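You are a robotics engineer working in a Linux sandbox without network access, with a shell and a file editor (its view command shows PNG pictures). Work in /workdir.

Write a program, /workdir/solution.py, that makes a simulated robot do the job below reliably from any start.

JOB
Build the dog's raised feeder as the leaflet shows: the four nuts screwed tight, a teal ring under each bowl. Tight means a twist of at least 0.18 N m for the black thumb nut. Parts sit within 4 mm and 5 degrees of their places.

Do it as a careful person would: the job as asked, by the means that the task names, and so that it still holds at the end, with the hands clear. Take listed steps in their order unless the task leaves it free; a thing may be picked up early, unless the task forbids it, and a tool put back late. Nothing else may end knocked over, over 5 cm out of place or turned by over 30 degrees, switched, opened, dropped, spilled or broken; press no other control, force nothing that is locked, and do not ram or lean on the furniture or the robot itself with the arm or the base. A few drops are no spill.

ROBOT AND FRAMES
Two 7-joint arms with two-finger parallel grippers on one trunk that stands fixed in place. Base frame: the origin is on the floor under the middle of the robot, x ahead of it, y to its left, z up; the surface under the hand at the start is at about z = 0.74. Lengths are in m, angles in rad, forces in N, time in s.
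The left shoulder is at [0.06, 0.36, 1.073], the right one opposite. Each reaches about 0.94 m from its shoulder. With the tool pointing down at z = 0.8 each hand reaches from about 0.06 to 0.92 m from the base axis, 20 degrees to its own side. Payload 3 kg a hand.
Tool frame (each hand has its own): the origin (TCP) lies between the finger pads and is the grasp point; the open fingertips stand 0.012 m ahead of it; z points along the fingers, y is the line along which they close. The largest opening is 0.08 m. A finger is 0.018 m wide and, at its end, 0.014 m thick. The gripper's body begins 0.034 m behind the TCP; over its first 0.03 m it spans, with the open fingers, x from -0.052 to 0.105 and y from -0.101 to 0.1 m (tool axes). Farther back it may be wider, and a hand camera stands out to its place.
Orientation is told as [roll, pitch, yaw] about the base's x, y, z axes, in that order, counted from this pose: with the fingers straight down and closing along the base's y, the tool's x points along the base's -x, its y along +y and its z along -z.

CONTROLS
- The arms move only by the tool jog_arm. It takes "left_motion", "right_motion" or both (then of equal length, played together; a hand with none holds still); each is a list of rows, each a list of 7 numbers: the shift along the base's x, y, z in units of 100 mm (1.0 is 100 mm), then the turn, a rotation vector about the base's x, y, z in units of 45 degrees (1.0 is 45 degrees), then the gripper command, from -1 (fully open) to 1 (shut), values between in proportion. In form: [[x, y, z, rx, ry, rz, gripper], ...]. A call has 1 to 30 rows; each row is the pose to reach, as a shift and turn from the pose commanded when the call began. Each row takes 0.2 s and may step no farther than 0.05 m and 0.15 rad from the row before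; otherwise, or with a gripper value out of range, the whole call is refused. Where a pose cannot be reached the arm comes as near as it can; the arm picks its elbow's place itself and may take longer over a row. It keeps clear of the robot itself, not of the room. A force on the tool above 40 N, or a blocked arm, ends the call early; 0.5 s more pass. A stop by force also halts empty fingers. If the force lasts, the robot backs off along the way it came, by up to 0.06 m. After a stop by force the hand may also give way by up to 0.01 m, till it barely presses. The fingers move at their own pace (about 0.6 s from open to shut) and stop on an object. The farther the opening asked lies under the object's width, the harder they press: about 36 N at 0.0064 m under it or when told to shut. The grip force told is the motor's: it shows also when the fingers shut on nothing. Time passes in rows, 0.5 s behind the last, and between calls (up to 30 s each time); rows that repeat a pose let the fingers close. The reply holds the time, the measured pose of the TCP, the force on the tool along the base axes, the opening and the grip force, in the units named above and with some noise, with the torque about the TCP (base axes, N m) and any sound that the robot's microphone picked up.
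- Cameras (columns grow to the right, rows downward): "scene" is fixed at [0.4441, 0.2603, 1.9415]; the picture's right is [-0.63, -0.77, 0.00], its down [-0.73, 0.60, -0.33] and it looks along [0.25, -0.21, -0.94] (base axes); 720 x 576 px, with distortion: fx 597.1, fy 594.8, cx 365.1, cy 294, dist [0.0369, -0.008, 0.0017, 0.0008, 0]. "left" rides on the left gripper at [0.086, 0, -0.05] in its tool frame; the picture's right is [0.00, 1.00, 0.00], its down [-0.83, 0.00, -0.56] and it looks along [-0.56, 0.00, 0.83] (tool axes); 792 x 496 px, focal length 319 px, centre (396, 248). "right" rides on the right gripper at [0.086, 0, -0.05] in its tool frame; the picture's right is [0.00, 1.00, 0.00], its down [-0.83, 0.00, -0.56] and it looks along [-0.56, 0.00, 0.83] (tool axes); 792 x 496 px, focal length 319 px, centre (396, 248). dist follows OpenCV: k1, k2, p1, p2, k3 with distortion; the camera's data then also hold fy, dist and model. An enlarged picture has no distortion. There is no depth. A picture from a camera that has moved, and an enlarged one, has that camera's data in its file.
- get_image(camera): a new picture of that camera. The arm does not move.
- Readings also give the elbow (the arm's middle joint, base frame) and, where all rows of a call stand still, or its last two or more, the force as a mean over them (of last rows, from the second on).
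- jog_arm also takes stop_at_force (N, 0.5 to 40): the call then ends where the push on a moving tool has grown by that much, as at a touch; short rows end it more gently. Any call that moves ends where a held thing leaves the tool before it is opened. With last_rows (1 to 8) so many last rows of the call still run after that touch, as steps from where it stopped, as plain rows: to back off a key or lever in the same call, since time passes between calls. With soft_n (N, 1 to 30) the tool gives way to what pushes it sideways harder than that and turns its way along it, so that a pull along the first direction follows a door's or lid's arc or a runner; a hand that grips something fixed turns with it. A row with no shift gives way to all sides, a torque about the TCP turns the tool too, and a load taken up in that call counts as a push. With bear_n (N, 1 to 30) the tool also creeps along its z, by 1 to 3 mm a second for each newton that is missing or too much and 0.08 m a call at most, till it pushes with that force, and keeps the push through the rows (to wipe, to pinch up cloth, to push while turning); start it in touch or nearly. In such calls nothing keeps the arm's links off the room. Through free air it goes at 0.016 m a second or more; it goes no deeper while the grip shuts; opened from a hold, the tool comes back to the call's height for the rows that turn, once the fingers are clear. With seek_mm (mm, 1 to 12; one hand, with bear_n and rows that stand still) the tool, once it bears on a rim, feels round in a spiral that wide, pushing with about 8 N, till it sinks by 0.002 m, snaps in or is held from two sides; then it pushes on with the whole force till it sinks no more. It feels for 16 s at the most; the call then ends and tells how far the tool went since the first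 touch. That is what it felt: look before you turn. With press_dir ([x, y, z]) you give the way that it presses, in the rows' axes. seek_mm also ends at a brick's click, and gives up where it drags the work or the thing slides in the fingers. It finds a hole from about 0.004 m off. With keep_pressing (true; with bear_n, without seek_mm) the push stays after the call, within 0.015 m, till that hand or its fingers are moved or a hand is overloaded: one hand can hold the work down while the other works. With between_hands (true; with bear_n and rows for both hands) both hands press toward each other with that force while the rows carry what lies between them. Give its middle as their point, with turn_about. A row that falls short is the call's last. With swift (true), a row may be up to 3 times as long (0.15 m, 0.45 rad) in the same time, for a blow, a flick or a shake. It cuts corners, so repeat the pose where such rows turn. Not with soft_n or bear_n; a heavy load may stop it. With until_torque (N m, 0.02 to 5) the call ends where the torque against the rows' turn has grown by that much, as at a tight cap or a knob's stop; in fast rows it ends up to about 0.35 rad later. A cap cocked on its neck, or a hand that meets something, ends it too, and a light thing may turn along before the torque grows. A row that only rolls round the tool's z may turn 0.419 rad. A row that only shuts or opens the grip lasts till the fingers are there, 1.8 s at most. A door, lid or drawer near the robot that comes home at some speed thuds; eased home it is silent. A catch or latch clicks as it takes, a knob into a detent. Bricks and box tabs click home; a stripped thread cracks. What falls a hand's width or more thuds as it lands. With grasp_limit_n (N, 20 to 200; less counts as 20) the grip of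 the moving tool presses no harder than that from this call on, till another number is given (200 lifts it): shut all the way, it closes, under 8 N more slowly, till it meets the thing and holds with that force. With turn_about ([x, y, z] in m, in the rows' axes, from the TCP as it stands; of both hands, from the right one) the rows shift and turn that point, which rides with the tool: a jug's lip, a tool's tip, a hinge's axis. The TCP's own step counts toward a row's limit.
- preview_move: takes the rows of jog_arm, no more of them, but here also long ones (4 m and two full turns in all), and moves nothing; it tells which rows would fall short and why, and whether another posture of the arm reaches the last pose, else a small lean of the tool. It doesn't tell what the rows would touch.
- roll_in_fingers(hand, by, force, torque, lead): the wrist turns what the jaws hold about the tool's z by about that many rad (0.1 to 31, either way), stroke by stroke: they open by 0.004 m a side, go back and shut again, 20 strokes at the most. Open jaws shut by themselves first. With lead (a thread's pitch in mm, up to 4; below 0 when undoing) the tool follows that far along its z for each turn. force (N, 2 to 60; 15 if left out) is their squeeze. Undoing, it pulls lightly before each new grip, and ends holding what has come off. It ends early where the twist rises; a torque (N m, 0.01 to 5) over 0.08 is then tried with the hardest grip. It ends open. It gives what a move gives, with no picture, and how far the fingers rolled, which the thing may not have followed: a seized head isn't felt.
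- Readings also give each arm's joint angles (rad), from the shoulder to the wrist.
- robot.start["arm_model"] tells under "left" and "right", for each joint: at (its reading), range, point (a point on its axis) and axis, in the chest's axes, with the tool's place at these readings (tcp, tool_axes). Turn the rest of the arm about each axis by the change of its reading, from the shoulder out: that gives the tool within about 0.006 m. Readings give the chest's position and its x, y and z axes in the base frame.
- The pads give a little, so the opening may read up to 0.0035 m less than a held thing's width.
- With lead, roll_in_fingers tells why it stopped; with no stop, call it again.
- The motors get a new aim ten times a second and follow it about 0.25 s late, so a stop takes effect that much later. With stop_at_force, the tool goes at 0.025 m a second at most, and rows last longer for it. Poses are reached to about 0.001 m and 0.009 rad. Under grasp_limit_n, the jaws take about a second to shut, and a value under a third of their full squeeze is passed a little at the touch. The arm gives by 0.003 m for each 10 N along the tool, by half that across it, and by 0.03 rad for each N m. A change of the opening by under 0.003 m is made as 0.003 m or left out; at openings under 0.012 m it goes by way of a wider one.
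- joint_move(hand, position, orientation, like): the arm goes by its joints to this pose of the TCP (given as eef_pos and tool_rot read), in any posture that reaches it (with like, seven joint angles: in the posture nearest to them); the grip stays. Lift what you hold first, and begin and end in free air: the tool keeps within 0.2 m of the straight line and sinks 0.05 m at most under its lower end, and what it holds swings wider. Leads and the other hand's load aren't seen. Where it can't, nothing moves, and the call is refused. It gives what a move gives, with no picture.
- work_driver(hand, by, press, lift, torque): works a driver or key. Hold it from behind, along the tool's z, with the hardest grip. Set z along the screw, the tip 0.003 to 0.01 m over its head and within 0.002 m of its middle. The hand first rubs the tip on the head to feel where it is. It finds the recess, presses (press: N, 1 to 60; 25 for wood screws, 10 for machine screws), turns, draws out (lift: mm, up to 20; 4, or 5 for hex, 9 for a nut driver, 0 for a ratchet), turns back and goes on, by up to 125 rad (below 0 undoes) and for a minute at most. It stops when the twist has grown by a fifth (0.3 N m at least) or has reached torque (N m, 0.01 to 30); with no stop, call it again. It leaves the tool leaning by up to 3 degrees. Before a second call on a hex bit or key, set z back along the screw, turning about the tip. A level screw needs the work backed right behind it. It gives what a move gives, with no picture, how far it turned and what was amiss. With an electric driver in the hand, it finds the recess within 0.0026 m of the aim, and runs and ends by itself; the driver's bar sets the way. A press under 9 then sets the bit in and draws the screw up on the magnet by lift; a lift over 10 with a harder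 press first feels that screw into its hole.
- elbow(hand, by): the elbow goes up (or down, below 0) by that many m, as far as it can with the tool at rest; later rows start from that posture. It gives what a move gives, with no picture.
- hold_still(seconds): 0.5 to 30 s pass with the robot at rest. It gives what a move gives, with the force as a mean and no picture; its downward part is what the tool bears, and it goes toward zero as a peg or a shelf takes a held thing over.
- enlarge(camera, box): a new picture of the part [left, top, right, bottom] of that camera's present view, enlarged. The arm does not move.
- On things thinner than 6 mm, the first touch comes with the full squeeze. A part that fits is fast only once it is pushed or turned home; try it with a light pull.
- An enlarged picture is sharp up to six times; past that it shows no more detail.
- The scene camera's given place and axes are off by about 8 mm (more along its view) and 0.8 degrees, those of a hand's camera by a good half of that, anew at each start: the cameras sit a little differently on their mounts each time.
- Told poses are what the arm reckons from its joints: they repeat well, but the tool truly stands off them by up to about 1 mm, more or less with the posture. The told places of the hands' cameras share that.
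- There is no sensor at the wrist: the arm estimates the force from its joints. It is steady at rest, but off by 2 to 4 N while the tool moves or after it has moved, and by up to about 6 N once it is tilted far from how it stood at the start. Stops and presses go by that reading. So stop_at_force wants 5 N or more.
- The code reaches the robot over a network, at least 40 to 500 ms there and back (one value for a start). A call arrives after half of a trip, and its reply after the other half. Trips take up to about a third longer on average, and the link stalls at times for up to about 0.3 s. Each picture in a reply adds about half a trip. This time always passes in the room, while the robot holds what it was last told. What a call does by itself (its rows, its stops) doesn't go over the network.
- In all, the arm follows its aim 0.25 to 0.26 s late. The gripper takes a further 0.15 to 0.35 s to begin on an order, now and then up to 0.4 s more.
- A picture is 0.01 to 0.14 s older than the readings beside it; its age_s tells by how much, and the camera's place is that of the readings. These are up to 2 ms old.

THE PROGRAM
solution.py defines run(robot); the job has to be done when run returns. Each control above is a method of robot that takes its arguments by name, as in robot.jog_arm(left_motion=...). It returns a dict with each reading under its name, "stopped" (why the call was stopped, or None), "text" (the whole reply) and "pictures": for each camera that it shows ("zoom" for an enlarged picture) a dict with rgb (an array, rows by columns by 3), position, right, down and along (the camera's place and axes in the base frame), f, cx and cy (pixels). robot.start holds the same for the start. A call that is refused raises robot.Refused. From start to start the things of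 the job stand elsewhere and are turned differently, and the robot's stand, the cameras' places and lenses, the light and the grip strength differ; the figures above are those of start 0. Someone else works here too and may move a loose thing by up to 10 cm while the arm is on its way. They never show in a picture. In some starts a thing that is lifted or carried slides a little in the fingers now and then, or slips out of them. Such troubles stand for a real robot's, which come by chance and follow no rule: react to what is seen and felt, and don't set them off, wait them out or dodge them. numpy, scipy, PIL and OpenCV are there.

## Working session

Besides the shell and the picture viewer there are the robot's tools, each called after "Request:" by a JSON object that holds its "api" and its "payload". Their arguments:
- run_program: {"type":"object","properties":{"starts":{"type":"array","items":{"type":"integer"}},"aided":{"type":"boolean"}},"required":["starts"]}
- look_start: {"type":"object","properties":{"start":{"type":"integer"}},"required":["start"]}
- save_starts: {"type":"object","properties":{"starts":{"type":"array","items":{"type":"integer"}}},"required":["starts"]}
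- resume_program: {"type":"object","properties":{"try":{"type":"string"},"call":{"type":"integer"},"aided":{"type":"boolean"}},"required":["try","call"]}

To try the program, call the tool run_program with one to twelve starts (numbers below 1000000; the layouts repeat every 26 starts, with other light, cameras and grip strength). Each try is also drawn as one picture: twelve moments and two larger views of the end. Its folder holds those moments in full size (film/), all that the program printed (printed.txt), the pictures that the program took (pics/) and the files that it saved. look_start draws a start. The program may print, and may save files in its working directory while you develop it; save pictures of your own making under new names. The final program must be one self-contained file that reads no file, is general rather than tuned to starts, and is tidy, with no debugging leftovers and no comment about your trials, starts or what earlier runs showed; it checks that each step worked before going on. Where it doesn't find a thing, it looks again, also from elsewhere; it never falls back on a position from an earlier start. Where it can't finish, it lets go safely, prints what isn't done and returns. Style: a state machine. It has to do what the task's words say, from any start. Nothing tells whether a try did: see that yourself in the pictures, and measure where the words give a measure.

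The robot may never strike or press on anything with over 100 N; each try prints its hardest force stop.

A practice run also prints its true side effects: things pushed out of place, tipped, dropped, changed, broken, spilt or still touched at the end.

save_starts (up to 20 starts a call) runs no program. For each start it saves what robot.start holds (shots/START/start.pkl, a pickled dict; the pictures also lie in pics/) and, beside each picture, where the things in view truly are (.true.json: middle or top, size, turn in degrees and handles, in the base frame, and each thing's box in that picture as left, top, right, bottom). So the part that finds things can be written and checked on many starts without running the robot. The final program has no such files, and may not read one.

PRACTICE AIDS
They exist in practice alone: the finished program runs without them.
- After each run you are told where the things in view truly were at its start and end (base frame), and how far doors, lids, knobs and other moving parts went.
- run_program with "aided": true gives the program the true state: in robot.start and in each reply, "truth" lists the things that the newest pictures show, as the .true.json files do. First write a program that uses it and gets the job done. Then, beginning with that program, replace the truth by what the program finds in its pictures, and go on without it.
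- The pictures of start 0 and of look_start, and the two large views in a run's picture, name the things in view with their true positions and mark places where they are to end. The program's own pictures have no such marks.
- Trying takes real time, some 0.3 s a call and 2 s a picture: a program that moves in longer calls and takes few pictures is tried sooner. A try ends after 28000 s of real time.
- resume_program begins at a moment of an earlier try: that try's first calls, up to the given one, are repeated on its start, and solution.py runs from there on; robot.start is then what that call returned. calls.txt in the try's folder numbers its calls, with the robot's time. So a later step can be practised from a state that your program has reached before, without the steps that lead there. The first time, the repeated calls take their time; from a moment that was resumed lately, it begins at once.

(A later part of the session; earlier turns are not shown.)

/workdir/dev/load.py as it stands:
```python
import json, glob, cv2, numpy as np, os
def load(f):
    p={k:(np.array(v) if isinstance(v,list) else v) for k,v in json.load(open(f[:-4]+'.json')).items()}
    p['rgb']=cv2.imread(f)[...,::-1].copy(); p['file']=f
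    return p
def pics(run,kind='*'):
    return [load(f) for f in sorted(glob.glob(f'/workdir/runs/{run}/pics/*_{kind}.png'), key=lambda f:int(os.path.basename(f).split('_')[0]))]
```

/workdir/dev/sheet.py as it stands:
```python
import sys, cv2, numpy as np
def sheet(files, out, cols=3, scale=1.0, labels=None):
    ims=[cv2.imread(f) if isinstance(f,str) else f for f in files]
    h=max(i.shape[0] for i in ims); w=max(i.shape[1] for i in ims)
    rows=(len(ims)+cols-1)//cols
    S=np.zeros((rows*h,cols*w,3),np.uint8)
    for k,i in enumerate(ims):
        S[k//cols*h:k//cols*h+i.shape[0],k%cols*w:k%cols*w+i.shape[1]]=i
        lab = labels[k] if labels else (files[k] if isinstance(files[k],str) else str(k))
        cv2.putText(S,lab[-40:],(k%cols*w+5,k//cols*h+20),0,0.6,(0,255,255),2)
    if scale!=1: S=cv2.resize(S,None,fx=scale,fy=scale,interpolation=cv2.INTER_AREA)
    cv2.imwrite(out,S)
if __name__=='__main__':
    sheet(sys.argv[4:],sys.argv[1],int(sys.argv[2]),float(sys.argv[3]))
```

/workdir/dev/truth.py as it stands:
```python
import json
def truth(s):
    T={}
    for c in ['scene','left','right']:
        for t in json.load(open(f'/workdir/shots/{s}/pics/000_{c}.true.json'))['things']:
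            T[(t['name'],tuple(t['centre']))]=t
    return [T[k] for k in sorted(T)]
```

```bash
cd /workdir; ls; ls tries 2>/dev/null | tail -40; cat dev/odd.py; cat dev/ctx.py; cat dev/core.py
```

```text
dev
pics
runs
shots
solution.py
start0
import sys,re,glob
# prints only the noteworthy lines of the logs
def vec(l,key):
    m=re.search(key+r' \[([^\]]*)\]',l); return [float(x) for x in m.group(1).split()] if m else [0,0,0]
for f in sorted(sum((glob.glob(f'/workdir/runs/{a}*/log.txt') for a in sys.argv[1:]),[])):
    print('==',f.split('/')[-2]); head=None; seeks=0
    for l in open(f):
        l=l.rstrip(); w=l.split(); odd=False
        if not w: continue
        if l.startswith(('FETCH','DRAW','TIGHTEN')): head=l; continue
        e=max(map(abs,vec(l,'err')))
        if w[0]=='part': odd=float(l.split('score ')[1].split()[0])<0.6 or e>2.5 or max(map(abs,vec(l,'moved')))>6
        elif w[0]=='hold': odd=e>2.5 or max(map(abs,vec(l,'moved')))>3.5 or max(map(abs,vec(l,'rot')))>5
        elif w[0]=='frame': odd=float(w[1])<0.36 or e>3 or max(map(abs,vec(l,'moved')))>4
        elif w[0]=='seated': odd='False' in l or e>3
        elif w[0]=='|': odd=not any(k in l for k in ('as much as was asked','since the first touch','fingers rolled'))
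        elif w[0]=='feel': odd=not(head and ' nut ' in head and float(w[2])<9)
        elif w[0]=='rod': odd='NONE' in l or max(map(abs,vec(l,'moved')))>3
        elif w[0]=='touch': odd=abs(float(w[1]))>1.5
        elif w[0]=='eased': odd=w[1]=='top' and float(w[4])>1
        elif w[0]=='cal': odd=float(w[2])<0.7
        elif w[0]=='found': odd=len(w)!=18
        elif w[0] in('CALIBRATE','SURVEY','FINISH','RECOVER'): pass
        else: odd=True
        if odd:
            if head: print(head[:110]); head=None
            print(l[:200])
from core import *
import os
KN={k.name:k for k in (BASE,PLATE,LEG,NUT,RING,BOWL,PARTS_BOARD,BOWL_BOARD)}
class Ctx:
    def __init__(s,run):
        s.run=run; s.rec=pickle.load(open(f'/workdir/runs/{run}/rec.pkl','rb'))
        s.files=sorted((f for f in glob.glob(f'/workdir/runs/{run}/pics/*.png') if not os.path.basename(f).startswith('000')),key=lambda f:int(os.path.basename(f).split('_')[0]))
    def find(s,state,kind=None): return [i for i,r in enumerate(s.rec) if r['state']==state and (kind is None or r['plan'] and r['plan']['part'][0]==kind)]
    def call(s,c): return max(i for i,r in enumerate(s.rec) if r['calls']<=c)
    def get(s,i):
        r=s.rec[i]; a=sum(r['n'].values()); b=sum(s.rec[i+1]['n'].values()) if i+1<len(s.rec) else len(s.files)
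        mk=lambda t:Part(KN[t[0]],t[1],t[2],down=t[3],tight=t[3]); B=Bench([mk(t) for t in r['parts']]); P=None
        if r['plan']:
            q=r['plan']; part=min(B.parts,key=lambda p:norm(p.pose-q['part'][1])+9*(p.kind.name!=q['part'][0]))
            P=Transfer(0,q['hand'],part,q['pick'],q['hold'],q['put'],mk(q['target']))
        V=[]; h=None
        for f in s.files[a:b]:
            c=f[:-4].split('_')[-1]; h=c if c!='zoom' else h
            w={'survey':0.08,'carry':r['width'][h],'draw_near':0.042,'tighten':0.042}.get(r['state'],P and P.part.kind.opening)
            v=View(load(f),*r['lenses'][h]); V.append(v); v.hand=h
            for blk in np.concatenate(both_fingers(FINGER_BLOCKS,w)): v.hide(carry(v.tool,blk))
        return B,P,V
def cover_all(B,V,*but):
    for p in B.parts:
        if p not in but: cover(V,p.kind,p.pose)
import glob
exec(''.join(open(f).read() for f in sorted(glob.glob('/workdir/dev/src/[a-d]_*.py'))))
from load import load, pics
from sheet import sheet
def draw(view,shape,pose,im=None,k=1,col=None):
    if im is None:
        im=np.clip(np.exp(view.log)-10,0,255).astype(np.uint8)[...,::-1].copy(); im=cv2.resize(im,None,fx=k,fy=k,interpolation=cv2.INTER_CUBIC)
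    _,px,n,sil,seen=view.trace(shape,pose[None])
    for p,s in zip(px[seen],sil[seen]):
        cv2.circle(im,tuple((((p+.5)*k-.5)*16).astype(int)),16,col or ((0,0,255) if s else (0,255,0)),-1,cv2.LINE_AA,4)
    return im
def delta(m):
    d=inv(MOUNT)@m; return np.r_[at(d)*1e3,Rotation.from_matrix(d[:3,:3]).as_rotvec()/DEG]
import pickle, functools
def cast_of(v):
    P=np.concatenate(both_fingers(MM*grid([9],span(11.5,13,0.5),span(-4,7,1)),0.08)); return np.median(sample(v.tint(),v.project(carry(v.tool,P))),0)
@functools.cache
def calib(run,h,first=0):
    v=View(pics(run if run[:3]>"010" else "005_start"+run.split("start")[1],h)[0]); m,_=find_mount([v],0.08)
    zs=[View(p) for p in pics(run,'zoom')] if run.startswith('011') else []
    if zs:
        zs=zs[:2] if h=='left' else zs[2:4]
        for z in zs: z.tool=v.tool
        m,f=find_mount(zs+[v],0.08,m)
    v.eye=v.tool@m
    return m,cast_of(v)
def view(p,run,h,w=0.08):
    v=View(p,*calib(run,h))
    for blk in np.concatenate(both_fingers(FINGER_BLOCKS,w)): v.hide(carry(v.tool,blk))
    return v
def show(pose): return '%s yaw %.2f lean %.2f'%(np.round(at(pose)*1e3,1),heading(pose)/DEG,lean(pose)/DEG)

from truth import truth
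NAMES={BASE:'feeder base',PLATE:'feeder top',LEG:'white leg',NUT:'black thumb nut',RING:'teal ring',BOWL:'small steel bowl',PARTS_BOARD:'grey parts board',BOWL_BOARD:'grey bowl board'}
def world(s):
    T=truth(s%26); P=[]
    for k,n in NAMES.items():
        for t in T:
            if t['name']!=n: continue
            c=np.array(t['centre']); y=t['yaw']*DEG
            if k is BASE: pose=frame([*c[:2],BASE_TOP])@turn(Z,y+90*DEG)
            elif k is PLATE: pose=frame([*c[:2],0.772])@turn(Z,y-90*DEG)
            elif k is BOWL_BOARD: pose=frame([*c[:2],BOARD])@turn(Z,y)
            elif k is PARTS_BOARD: continue
            elif t['tilt']>80: pose=frame(c)@turn(Y,-90*DEG)
            else: pose=frame(c)
            P.append(Part(k,pose))
            if k is PLATE: P.append(Part(PARTS_BOARD,frame([*c[:2],BOARD])@turn(Z,y)@frame([0,-0.048,0])))
    return P
def tdesc(h,t):
    _,sw,roll,b=coordinates(h,t); z=t[:3,2]
    return 'tilt %2.0f dir %4.0f roll %4.0f'%(norm(sw)/DEG,wrapped(np.arctan2(z[1],z[0])-b)/DEG if norm(sw)>.03 else 0,roll/DEG)

def survey_views(run):
    if run.startswith('011'): return [view(p,run,h) for h in HANDS for p in pics(run,h)[0:3]]
    L=pickle.load(open(f'/workdir/runs/{run}/log.pkl','rb'))['lenses']; V=[]
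    for h in HANDS:
        for p in pics(run,h)[1:5]:
            v=View(p,*L[h]); V.append(v)
            for blk in np.concatenate(both_fingers(FINGER_BLOCKS,0.08)): v.hide(carry(v.tool,blk))
    return V
RUNS=sorted(r.split('/')[-1] for r in glob.glob('/workdir/runs/01[13]_*'))
```

```bash
cd /workdir; grep -r "left the tool" --include=log.txt . | grep -v TROUBLE | cut -c1-330; cat dev/t_mc.py; cat dev/fake.py
```

```text
./runs/018_start118/log.txt:     | 125 jog_arm stopped in row 7 (left hand): the held thing left the tool; the commanded pose is now the measured one {'l': ([0.952, 0.35, 0.9332], [0.6, -3.9, -0.1])}
./runs/018_start107/log.txt:     | 88 jog_arm heard: thud ; stopped in row 8 (left hand): the held thing left the tool; the commanded pose is now the measured one {'l': ([0.9033, 0.3993, 0.9571], [0.6, 3.4, -1.8])}
./runs/016_start81/log.txt:     | 300 jog_arm heard: thud ; stopped in row 5 (left hand): the held thing left the tool; the commanded pose is now the measured one {'l': ([0.6391, 0.2927, 0.9599], [-0.2, 2.1, -3.2])}
./runs/018_start116/log.txt:     | 48 jog_arm heard: thud ; stopped in row 5 (left hand): the held thing left the tool; the commanded pose is now the measured one {'l': ([0.6864, 0.3515, 0.9594], [-0.6, 0.6, 0.9])}
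./runs/018_start116/log.txt:     | 131 jog_arm heard: thud ; stopped in row 8 (left hand): the held thing left the tool; the commanded pose is now the measured one {'l': ([0.8815, 0.4497, 0.9603], [-1.3, 0.0, 0.4])}
# planner under a mover (mode m) or a drop (mode d)
from core import *
import time, sys, random
def finish(B,out,hook=None):
    for step in range(34):
        if not any(B.free_seats(k) for k in ORDER): return True
        p=B.next_transfer()
        if p is None:
            if B.shortfall():
                out.append('DRAW%d%s'%(B.shortfall()*1e3,'!!' if any(map(B.in_the_way,B.loose(LEG,NUT))) else '')); B=Bench([replace(q) for q in B.parts]); B.move_base(B.drawn_base().pose); continue
            out.append('STUCK '+' '.join(show(q.pose) for q in B.loose(next(k for k in ORDER if B.free_seats(k))))); return False
        if hook is not None: hook.append((B,p))
        out.append('%s%s%s:%.0f'%(p.hand[0].upper(),{'top':'t'}.get(p.part.kind.name,p.part.kind.name[0]),'P' if p.target.seat is None else p.target.seat,p.cost))
        B=B.changed(p.part,p.target)
        if hook is None and STOP(B): return True
    out.append('LOOP'); return False
def place(B,part,rnd,mode,p):
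    k=part.kind; others=[q for q in B.parts if q is not part]
    for _ in range(300):
        a=rnd.uniform(0,6.28)
        if mode=='m': c=at(part.pose)+rnd.uniform(.04,.1)*np.array([np.cos(a),np.sin(a),0])
        else: u=rnd.random()**1.5; c=at(part.pose)*(1-u)+at(p.target.pose)*u+rnd.uniform(0,.05)*np.array([np.cos(a),np.sin(a),0])
        if not(0.545+k.radius<c[0]<0.99-k.radius): continue
        stance=frame(axes=part.pose[:3,:3]) if mode=='m' else turn(Z,rnd.uniform(0,6.28))@frame(axes=k.stances[rnd.choice([0,1,-1,-1])][:3,:3])
        pts=carry(frame(c)@stance,k.body); slabs=columns([q for q in others if q.kind.slab]); g=ground(pts,slabs)
        if k.small and g.max()-g.min()>1e-3 or g.max()>(0.75 if mode=='m' else 0.85): continue
        if any(beside(np.r_[pts,[c]],col).min()<0.004 for col in columns(others) if col[-1]>g.max()+0.002): continue
        return frame((c[0],c[1],g.max()-carry(stance,k.body)[:,2].min()))@stance
if __name__=='__main__':
  mode=sys.argv[1]; n=int(sys.argv[2]); tot=bad=0
  for s in range(26):
    rnd=random.Random(s); H=[]; finish(Bench(world(s)),[],H)
    for t in range(n):
        B,p=rnd.choice([h for h in H if h[1].part.kind is not PLATE and (mode=='m' or h[1].part.kind.small)]); pose=place(B,p.part,rnd,mode,p)
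        if pose is None: continue
        k=p.part.kind; STOP=lambda B:not B.free_seats(NUT if k.small else BOWL)
        B2=B.changed(p.part,Part(k,pose)); out=[]; ok=finish(B2,out); tot+=1
        if not ok or any('!!' in o for o in out):
            bad+=1; print(s,t,k.name,at(p.part.pose).round(3),'->',show(pose),'base',at(B.base.pose).round(3),'seated',len(B.seated(*ORDER)),' '.join(out),flush=True)
            pickle.dump([(q.kind.name,q.pose,q.seat) for q in B2.parts],open(f'mc/{mode}{s}_{t}.pkl','wb'))
  print('done',mode,bad,'of',tot)
# a kinematic stand-in: exercises the state machine's branches with the real pictures' plumbing but stubbed fits
import sys,glob,random
src=''.join(open(f).read() for f in sorted(glob.glob('/workdir/dev/src/*.py')))
exec(src)
import core
seed=int(sys.argv[1]); P_BAD=float(sys.argv[2]) if len(sys.argv)>2 else 0.0; rnd=random.Random(seed)
K={k.name:k for k in (BASE,PLATE,LEG,NUT,RING,BOWL,PARTS_BOARD,BOWL_BOARD)}
W=[Part(K[p.kind.name],p.pose) for p in core.world(seed)]
bad=lambda k=1:rnd.random()<P_BAD*k
class R:
    class Refused(Exception): pass
    def __init__(s):
        s.T={'left':station(.49,.18,1.03),'right':station(.65,-.22,1.05)}; s.w=dict(left=.08,right=.08); s.start=s.reply(); s.n=0
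    def reply(s,stopped=None,**pics):
        r=dict(stopped=stopped,text=stopped or '',pictures=pics)
        for h,T in s.T.items():
            r[h+'_eef_pos']=at(T).tolist(); r[h+'_tool_rot']=Rotation.from_matrix((T@DOWN)[:3,:3]).as_euler('xyz').tolist(); r[h+'_width']=s.w[h]
            r[h+'_joint angles']=[0]*7; r[h+'_contact_force']=[0,0,0]; r[h+'_torque']=[0,0,0]; r[h+'_gripper_force']=0
        return r
    def pic(s,h):
        E=s.T[h]@MOUNT; return dict(rgb=np.random.randint(0,255,(124,198,3),np.uint8),position=at(E),right=E[:3,0],down=E[:3,1],along=E[:3,2],f=80,cx=99,cy=62)
    def get_image(s,camera): return s.reply(**{camera:s.pic(camera)})
    def enlarge(s,camera,box): assert all(type(b) is int for b in box); return s.reply(zoom=s.pic(camera))
    def hold_still(s,seconds): return s.reply()
    def jog_arm(s,left_motion=None,right_motion=None,**o):
        s.n+=1; stop=None; cut=1
        if 'stop_at_force' in o and bad(3): stop,cut='the force on the tool changed by as much as was asked',0.3
        elif JOB.carrying and bad(.3): stop,cut='the held thing left the tool',0.5; s.w[JOB.plan.hand]=0.0
        elif bad(.1): stop,cut='force',0.5
        elif bad(.05): raise s.Refused('no')
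        for h,m in (('left',left_motion),('right',right_motion)):
            if m is None: continue
            assert 1<=len(m)<=30 and all(type(v) is float for r in m for v in r); m=np.array(m); prev=np.eye(4)
            for r in m:
                p=frame(r[:3]*.1)@turn(r[3:6]*45*DEG); assert norm(at(p)-at(prev))<=.05 and norm(turn_between(prev,p))<=.15 and abs(r[6])<=1,(r,); prev=p
            r=m[-1]; s.T[h]=frame(at(s.T[h])+cut*r[:3]*.1)@turn(cut*r[3:6]*45*DEG)@frame(axes=s.T[h][:3,:3])
            if 'seek_mm' in o and not bad(5): s.T[h]=shifted(s.T[h],-0.011*Z)
            ask=(1-r[6])*.04
            if ask>0: s.w[h]=ask
            elif s.w[h]>0.03: s.w[h]=0.0 if bad() else JOB.plan.part.kind.width if JOB.plan else 0.007 if SEQ[-1]=='DRA' else 0.027
        return s.reply(stop)
    def roll_in_fingers(s,hand,**o): return s.reply(rnd.choice([None,None,'the twist at the wrist rose to the torque asked for']+['other','it turns too hard, or the strokes slip, at about 0.36 N m']*bad(3)))
    def joint_move(s,hand,position,orientation,like):
        if bad(3): raise s.Refused('no way')
        s.T[hand]=frame(position,Rotation.from_euler('xyz',orientation).as_matrix())@DOWN; return s.reply()
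def stub(name,result):
    f=globals()[name]
    def g(*a,**k):
        if rnd.random()<0.15: f(*a,**k)
        return result(*a,**k)
    globals()[name]=g
_fit=fit
stub('find_mount',lambda v,w,m=None:(MOUNT,0.2 if bad(5) else 0.9))
stub('fit',lambda shape,pose,*a:(pose,0.1 if bad(.1) else 0.9))
stub('settle',lambda kind,pose,*a,**k:(pose,0.1 if bad() else 0.9))
stub('find_hold',lambda kind,hold,*a:hold)
stub('find_seated',lambda kind,seat,v:not bad())
stub('find_rod',lambda tip,v:None if bad(.3) else tip+0.0001)
recognise=lambda known,views:Bench(list(known.parts or W),known.spoiled)
for st in State:
    def w(f,n):
        def g(j): SEQ.append(n); return f(j)
        return g
    setattr(Job,st.name.lower(),w(getattr(Job,st.name.lower()),st.name[:3]))
SEQ=[]; r=R(); JOB=Job(r); JOB.run(); print(seed,'calls',r.n,'troubles',JOB.troubles,JOB.undone(),{k:SEQ.count(k) for k in dict.fromkeys(SEQ)})
```

```bash
cd /workdir/dev; python odd.py 018_start83 018_start90 018_start121 018_start124; grep -h "eased\|touch" ../runs/018_start*/log.txt | grep -v "|" | cut -c1-100 | awk '{print $1,$2,$3,$4,$5,$6,$7,$8,$9}' | grep -v "^touch" | head -40;  grep -h "  touch" ../runs/018_start*/log.txt | awk '{printf "%s ",$2}'; ls ../runs/018_start116 ../runs/018_start116/film
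```

```text
== 018_start121
FETCH t74 c38 left leg [0.569 0.262 0.775] -> 0 [0.694 0.245 0.796] cost 2.1 tilt 0
   feel short 49.6
FETCH t198 c114 left leg [0.951 0.248 0.775] -> 3 [ 0.798 -0.075  0.796] cost 7.2 tilt 40
   part leg score 0.40 moved [ 1.9 -0.4  0.2] err [-0.9  0.   0.2] tilt 0/0.1
FETCH t234 c136 left top [0.762 0.482 0.772] -> 0 [0.728 0.084 0.841] cost 1.3 tilt 0
   feel short 2.5
FETCH t1392 c387 right bowl [ 0.871 -0.409  0.772] -> 0 [0.721 0.16  0.822] cost 5.1 tilt 13
   frame 0.87 moved [ 0.2 -3.3  0. ] -0.09 err [-1.4 -4.2 -0.4] tilt 0/0.0 dyaw 0.1
END t1440 c416 [] troubles 0 elbows {'left': [0.15, 0.46, 1.03], 'right': [-0.4, -0.12, 1.15]}
== 018_start124
FETCH t73 c38 left leg [0.599 0.325 0.775] -> 0 [0.694 0.345 0.796] cost 2.1 tilt 0
   feel short 48.5
FETCH t109 c60 left leg [0.899 0.454 0.783] -> 1 [0.834 0.344 0.796] cost 2.8 tilt 20
   feel short 48.6
DRAW_NEAR t144 c82
   frame 0.47 moved [-3.3  0.9  0. ] -0.40 err [-4.6 -0.7  0. ] tilt 0/0.0 dyaw -0.4
   frame 0.49 moved [1.1 0.2 0. ] 0.68 err [-4.9  0.5  0. ] tilt 0/0.0 dyaw 0.3
FETCH t168 c94 left leg [0.942 0.307 0.775] -> 3 [0.778 0.025 0.796] cost 4.7 tilt 35
   part leg score 0.49 moved [ 0.8  0.2 -0.2] err [-1.4 -0.8 -0.2] tilt 0/0.1
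   frame 0.61 moved [0. 0. 0.] 0.00 err [-4.9  0.5 -0. ] tilt 0/0.0 dyaw 0.3
FETCH t237 c135 left leg [0.547 0.353 0.754] -> 2 [0.64  0.023 0.796] cost 6.3 tilt 40
   feel short 68.1
FETCH t281 c157 left top [0.758 0.586 0.772] -> 0 [0.709 0.184 0.841] cost 1.3 tilt 0
   feel short 6.5
FETCH t322 c178 left nut [0.591 0.442 0.758] -> 0 [0.64  0.343 0.858] cost 2.0 tilt 0
   seated nut True 0.42 0.96 [ 3.3 -0.2 -3.4] err [ 0.7 -2.  -3.3] tilt 0/0.3
FETCH t558 c215 left nut [0.667 0.467 0.758] -> 2 [0.636 0.023 0.858] cost 2.0 tilt 0
   seated nut True 0.52 0.76 [ 1.9 -2.3 -3.2] err [ 0.  -3.4 -3.1] tilt 0/0.7
FETCH t1348 c371 right ring [ 0.664 -0.253  0.756] -> 1 [0.703 0.101 0.836] cost 2.9 tilt 0
   part ring score 0.90 moved [ 0.1  0.2 -1.1] err [-2.9  0.1 -0.1] tilt 0/0.3
   hold ring 0.72 moved [1.2 0.8 1.8] rot [-0.   0.   0.4] err [-3.4 -0.3 -2.1] tilt 0/0.3 | planned err [-2.1  0.4 -0.2] tilt 0/0.3
   frame 0.64 moved [-4.9  0.5  0. ] 0.19 err [-5.8 -0.4 -0.4] tilt 0/0.0 dyaw 0.4
   feel short 4.1
   hold ring 0.69 moved [0.1 0.1 0. ] rot [-0.2 -0.1  0. ] err [-3.3 -0.4 -1.8] tilt 0/0.2 | planned err [-3.1 -0.3 -1.7] tilt 0/0.1
   frame 0.62 moved [-0.3 -0.8  0. ] -0.42 err [-6.1 -1.2 -0.4] tilt 0/0.0 dyaw -0.1
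   feel short 4.4
   hold ring 0.71 moved [ 0.1  0.2 -0.2] rot [-0.2  0.3  0. ] err [-3.7 -0.4 -1.2] tilt 0/0.6 | planned err [-3.4 -0.4 -1.4] tilt 0/0.3
   frame 0.53 moved [-0.7 -0.2  0. ] -0.10 err [-6.8 -1.4 -0.4] tilt 0/0.0 dyaw -0.1
   feel short 4.8
TROUBLE lower the ring does not go into its place t1396 c399
FETCH t1424 c417 right ring [ 0.66  -0.253  0.756] -> 1 [0.7   0.101 0.836] cost 3.0 tilt 0
   part ring score 0.92 moved [ 0.4 -0.  -1. ] err [-2.7  0.4 -0. ] tilt 0/0.2
   frame 0.67 moved [-0.   0.7  0. ] 0.82 err [-4.3 -0.2 -0.4] tilt 0/0.0 dyaw 1.1
   feel short 4.1
   hold ring 0.8 moved [ 0.8  0.4 -0.7] rot [-0.5  0.4  0.2] err [-3.  -1.1 -1.4] tilt 0/0.5 | planned err [-2.5 -0.4 -2. ] tilt 0/0.2
   frame 0.66 moved [-0.2 -0.1  0. ] 0.01 err [-4.5 -0.3 -0.4] tilt 0/0.0 dyaw 1.1
   feel short 5.2
   hold ring 0.82 moved [ 0.4  0.6 -0.4] rot [-0.5  0.5  0.1] err [-3.9 -1.  -1. ] tilt 0/0.8 | planned err [-3.2 -0.7 -1.3] tilt 0/0.1
   frame 0.65 moved [ 0.2 -0.   0. ] 0.03 err [-4.3 -0.3 -0.4] tilt 0/0.0 dyaw 1.1
   frame 0.98 moved [ 0.4 -1.   0. ] -0.36 err [-3.9 -1.2 -0.4] tilt 0/0.0 dyaw 0.8
FETCH t1482 c450 right bowl [ 0.855 -0.34   0.77 ] -> 1 [0.701 0.101 0.822] cost 5.0 tilt 8
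   part bowl score 0.94 moved [ 0.1 -2.1 -0.8] err [-3.  -0.6 -1.6] tilt 10/10.1
   hold bowl 0.53 moved [0.2 1.  4.3] rot [-0.4  0.5 -0.1] err [-0.9 -1.3 -3.4] tilt 1/0.7 | planned err [-0.8 -1.2  1. ] tilt 1/0.1
   frame 0.83 moved [0.3 1.6 0. ] -0.10 err [-3.6  0.3 -0.4] tilt 0/0.0 dyaw 0.6
   frame 0.95 moved [-0.7 -0.5  0. ] 0.11 err [-4.3 -0.1 -0.4] tilt 0/0.0 dyaw 0.8
   seated bowl True 0.95 0.93 [ 2.5  0.2 -1.6] err [-3.1  0.1 -1.5] tilt 0/0.3
FETCH t1510 c466 right bowl [ 0.819 -0.136  0.772] -> 0 [0.701 0.258 0.822] cost 5.7 tilt 13
   part bowl score 0.87 moved [-0.4 -1.2 -1.1] err [-4.4 -0.7 -0.6] tilt 0/0.2
   hold bowl 0.95 moved [1.6 2.2 3.1] rot [-0.9  0.4  0.4] err [-1.8  0.3 -2.7] tilt 1/1.3 | planned err [-1.7  2.5  0.7] tilt 1/0.3
   seated bowl True 0.95 0.88 [ 1.   0.4 -1.5] err [-3.7  0.1 -1.4] tilt 0/0.6
END t1557 c495 [] troubles 1 elbows {'left': [0.16, 0.46, 1.02], 'right': [-0.38, -0.16, 1.12]}
== 018_start83
FETCH t75 c40 right leg [0.583 0.159 0.775] -> 2 [ 0.695 -0.026  0.796] cost 2.1 tilt 0
   feel short 48.1
FETCH t244 c135 left nut [0.568 0.357 0.75 ] -> None [0.612 0.397 0.758] cost 4.5 tilt 15
   hold nut 0.73 moved [-0.4  0.1 -1.2] rot [ 0.  -9.2  0. ] err [ 0.6 -0.4 -0.5] tilt 9/8.9 | planned err [ 0.5 -0.4 -1.7] tilt 9/0.3
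FETCH t277 c155 left leg [0.95  0.228 0.775] -> 3 [ 0.778 -0.025  0.796] cost 8.3 tilt 45
   part leg score 0.51 moved [ 0.1  0.  -0.3] err [-0.5 -0.5 -0.3] tilt 0/0.1
FETCH t311 c176 left top [0.764 0.532 0.772] -> 0 [0.706 0.134 0.841] cost 1.3 tilt 0
   frame 0.0 moved [ 0.7 -0.4  0. ] -0.27 err [ 0.2 -0.9 -0. ] tilt 0/0.0 dyaw 0.3
FETCH t348 c196 left nut [0.551 0.433 0.75 ] -> 2 [ 0.638 -0.026  0.858] cost 1.9 tilt 0
   seated nut True 0.42 0.88 [ 0.7 -1.3 -3.2] err [ 2.2 -1.6 -3.1] tilt 0/0.4
FETCH t1024 c309 right nut [ 0.705 -0.295  0.758] -> 3 [ 0.779 -0.026  0.858] cost 2.1 tilt 5
   seated nut True 0.57 0.92 [ 1.1  1.3 -3.3] err [ 3.3  0.7 -3.2] tilt 0/0.6
FETCH t1444 c429 right bowl [ 0.846 -0.162  0.772] -> 0 [0.702 0.206 0.822] cost 5.1 tilt 13
END t1491 c458 [] troubles 0 elbows {'left': [0.16, 0.46, 1.02], 'right': [-0.41, -0.15, 1.11]}
== 018_start90
FETCH t10 c18 right nut [0.607 0.117 0.75 ] -> None [ 0.612 -0.192  0.758] cost 1.8 tilt 0
   part nut score -0.11 moved [-1.4 -0.2 -0. ] err [-14.3  60.4  -0. ] tilt 0/0.0
TROUBLE fetch the nut is not where it was t49 c23
FETCH t134 c76 left leg [0.588 0.437 0.783] -> 0 [0.693 0.346 0.796] cost 2.1 tilt 0
   feel short 48.2
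FETCH t172 c99 left leg [0.721 0.457 0.783] -> 2 [0.693 0.025 0.796] cost 2.1 tilt 0
   feel short 47.0
FETCH t239 c140 left leg [0.62  0.334 0.775] -> 1 [0.834 0.347 0.796] cost 2.3 tilt 5
   feel short 49.4
FETCH t389 c235 right nut [ 0.715 -0.233  0.758] -> 2 [0.638 0.029 0.858] cost 2.1 tilt 5
   frame 0.39 moved [-4.4 -0.1  0. ] -0.00 err [-2.8  0.3 -0.4] tilt 0/0.0 dyaw 0.5
   seated nut True 0.48 0.96 [ 6.1  1.4 -3.3] err [ 2.6  2.1 -3.2] tilt 0/0.4
FETCH t1615 c466 right bowl [ 0.823 -0.096  0.772] -> 0 [0.702 0.272 0.822] cost 7.9 tilt 16
   frame 0.84 moved [0.8 7.  0. ] 0.01 err [ 1.   8.7 -0.4] tilt 0/0.0 dyaw 0.5
   frame 0.7 moved [-0.1 -7.9  0. ] -0.01 err [ 0.8  0.8 -0.4] tilt 0/0.0 dyaw 0.5
END t1655 c495 [] troubles 1 elbows {'left': [0.15, 0.47, 1.0], 'right': [-0.38, -0.14, 1.08]}
eased top c212 z 0.3 [-0.3 3.2 4.2] [-0.17
eased ring c410 z 6.8 [ 1.2 0.2 -1.6]
eased ring c518 z 6.5 [ 0.8 -1.4 0.5]
eased top c242 z -0.1 [-1. 2.1 3.2] [-0.09
eased ring c516 z 10.6 [ 0.6 3.3 -2.8]
eased ring c533 z 4.9 [-1.5 3.7 -0.6] [
eased top c153 z -0.9 [-0.8 -0.1 6.8] [
eased ring c349 z 5.9 [-0.6 -1.4 -0.6] [
eased ring c367 z 7.0 [-0.7 -0.1 -0.9] [-0.04
eased top c175 z -1.4 [0.4 4. 4.6] [-0.51
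eased ring c368 z 6.6 [-2. 0.8 -0.4] [
eased ring c447 z 6.9 [0.8 0.3 1.2] [
eased top c193 z -0.7 [1.4 0. 0.5] [0.09
eased ring c391 z 6.9 [-0.8 -0.4 2.3] [-0.06
eased ring c409 z 6.8 [1.2 0.6 0.5] [-0.03
eased top c232 z -1.0 [-0.2 -4.1 3.8] [
eased ring c429 z 6.8 [-0.3 -1.8 -0.5] [
eased ring c447 z 6.1 [0.7 1.7 0.2] [-0.19
0.6 0.5 0.8 0.4 0.6 0.2 0.5 0.0 0.7 0.2 0.0 0.4 0.4 0.5 0.4 0.5 0.5 0.5 0.1 0.3 0.3 0.4 0.3 0.4 0.5 0.0 -0.4 0.4 0.2 -0.3 0.0 -0.1 -0.1 -0.3 -0.1 0.0 ../runs/018_start116:
calls.txt
film
film.png
log.txt
pics
printed.txt
rec.pkl
solution.py

../runs/018_start116/film:
00_0s.png
01_46s.png
02_70s.png
03_92s.png
04_118s.png
05_152s.png
06_183s.png
07_230s.png
08_274s.png
09_343s.png
10_429s.png
11_494s.png
```

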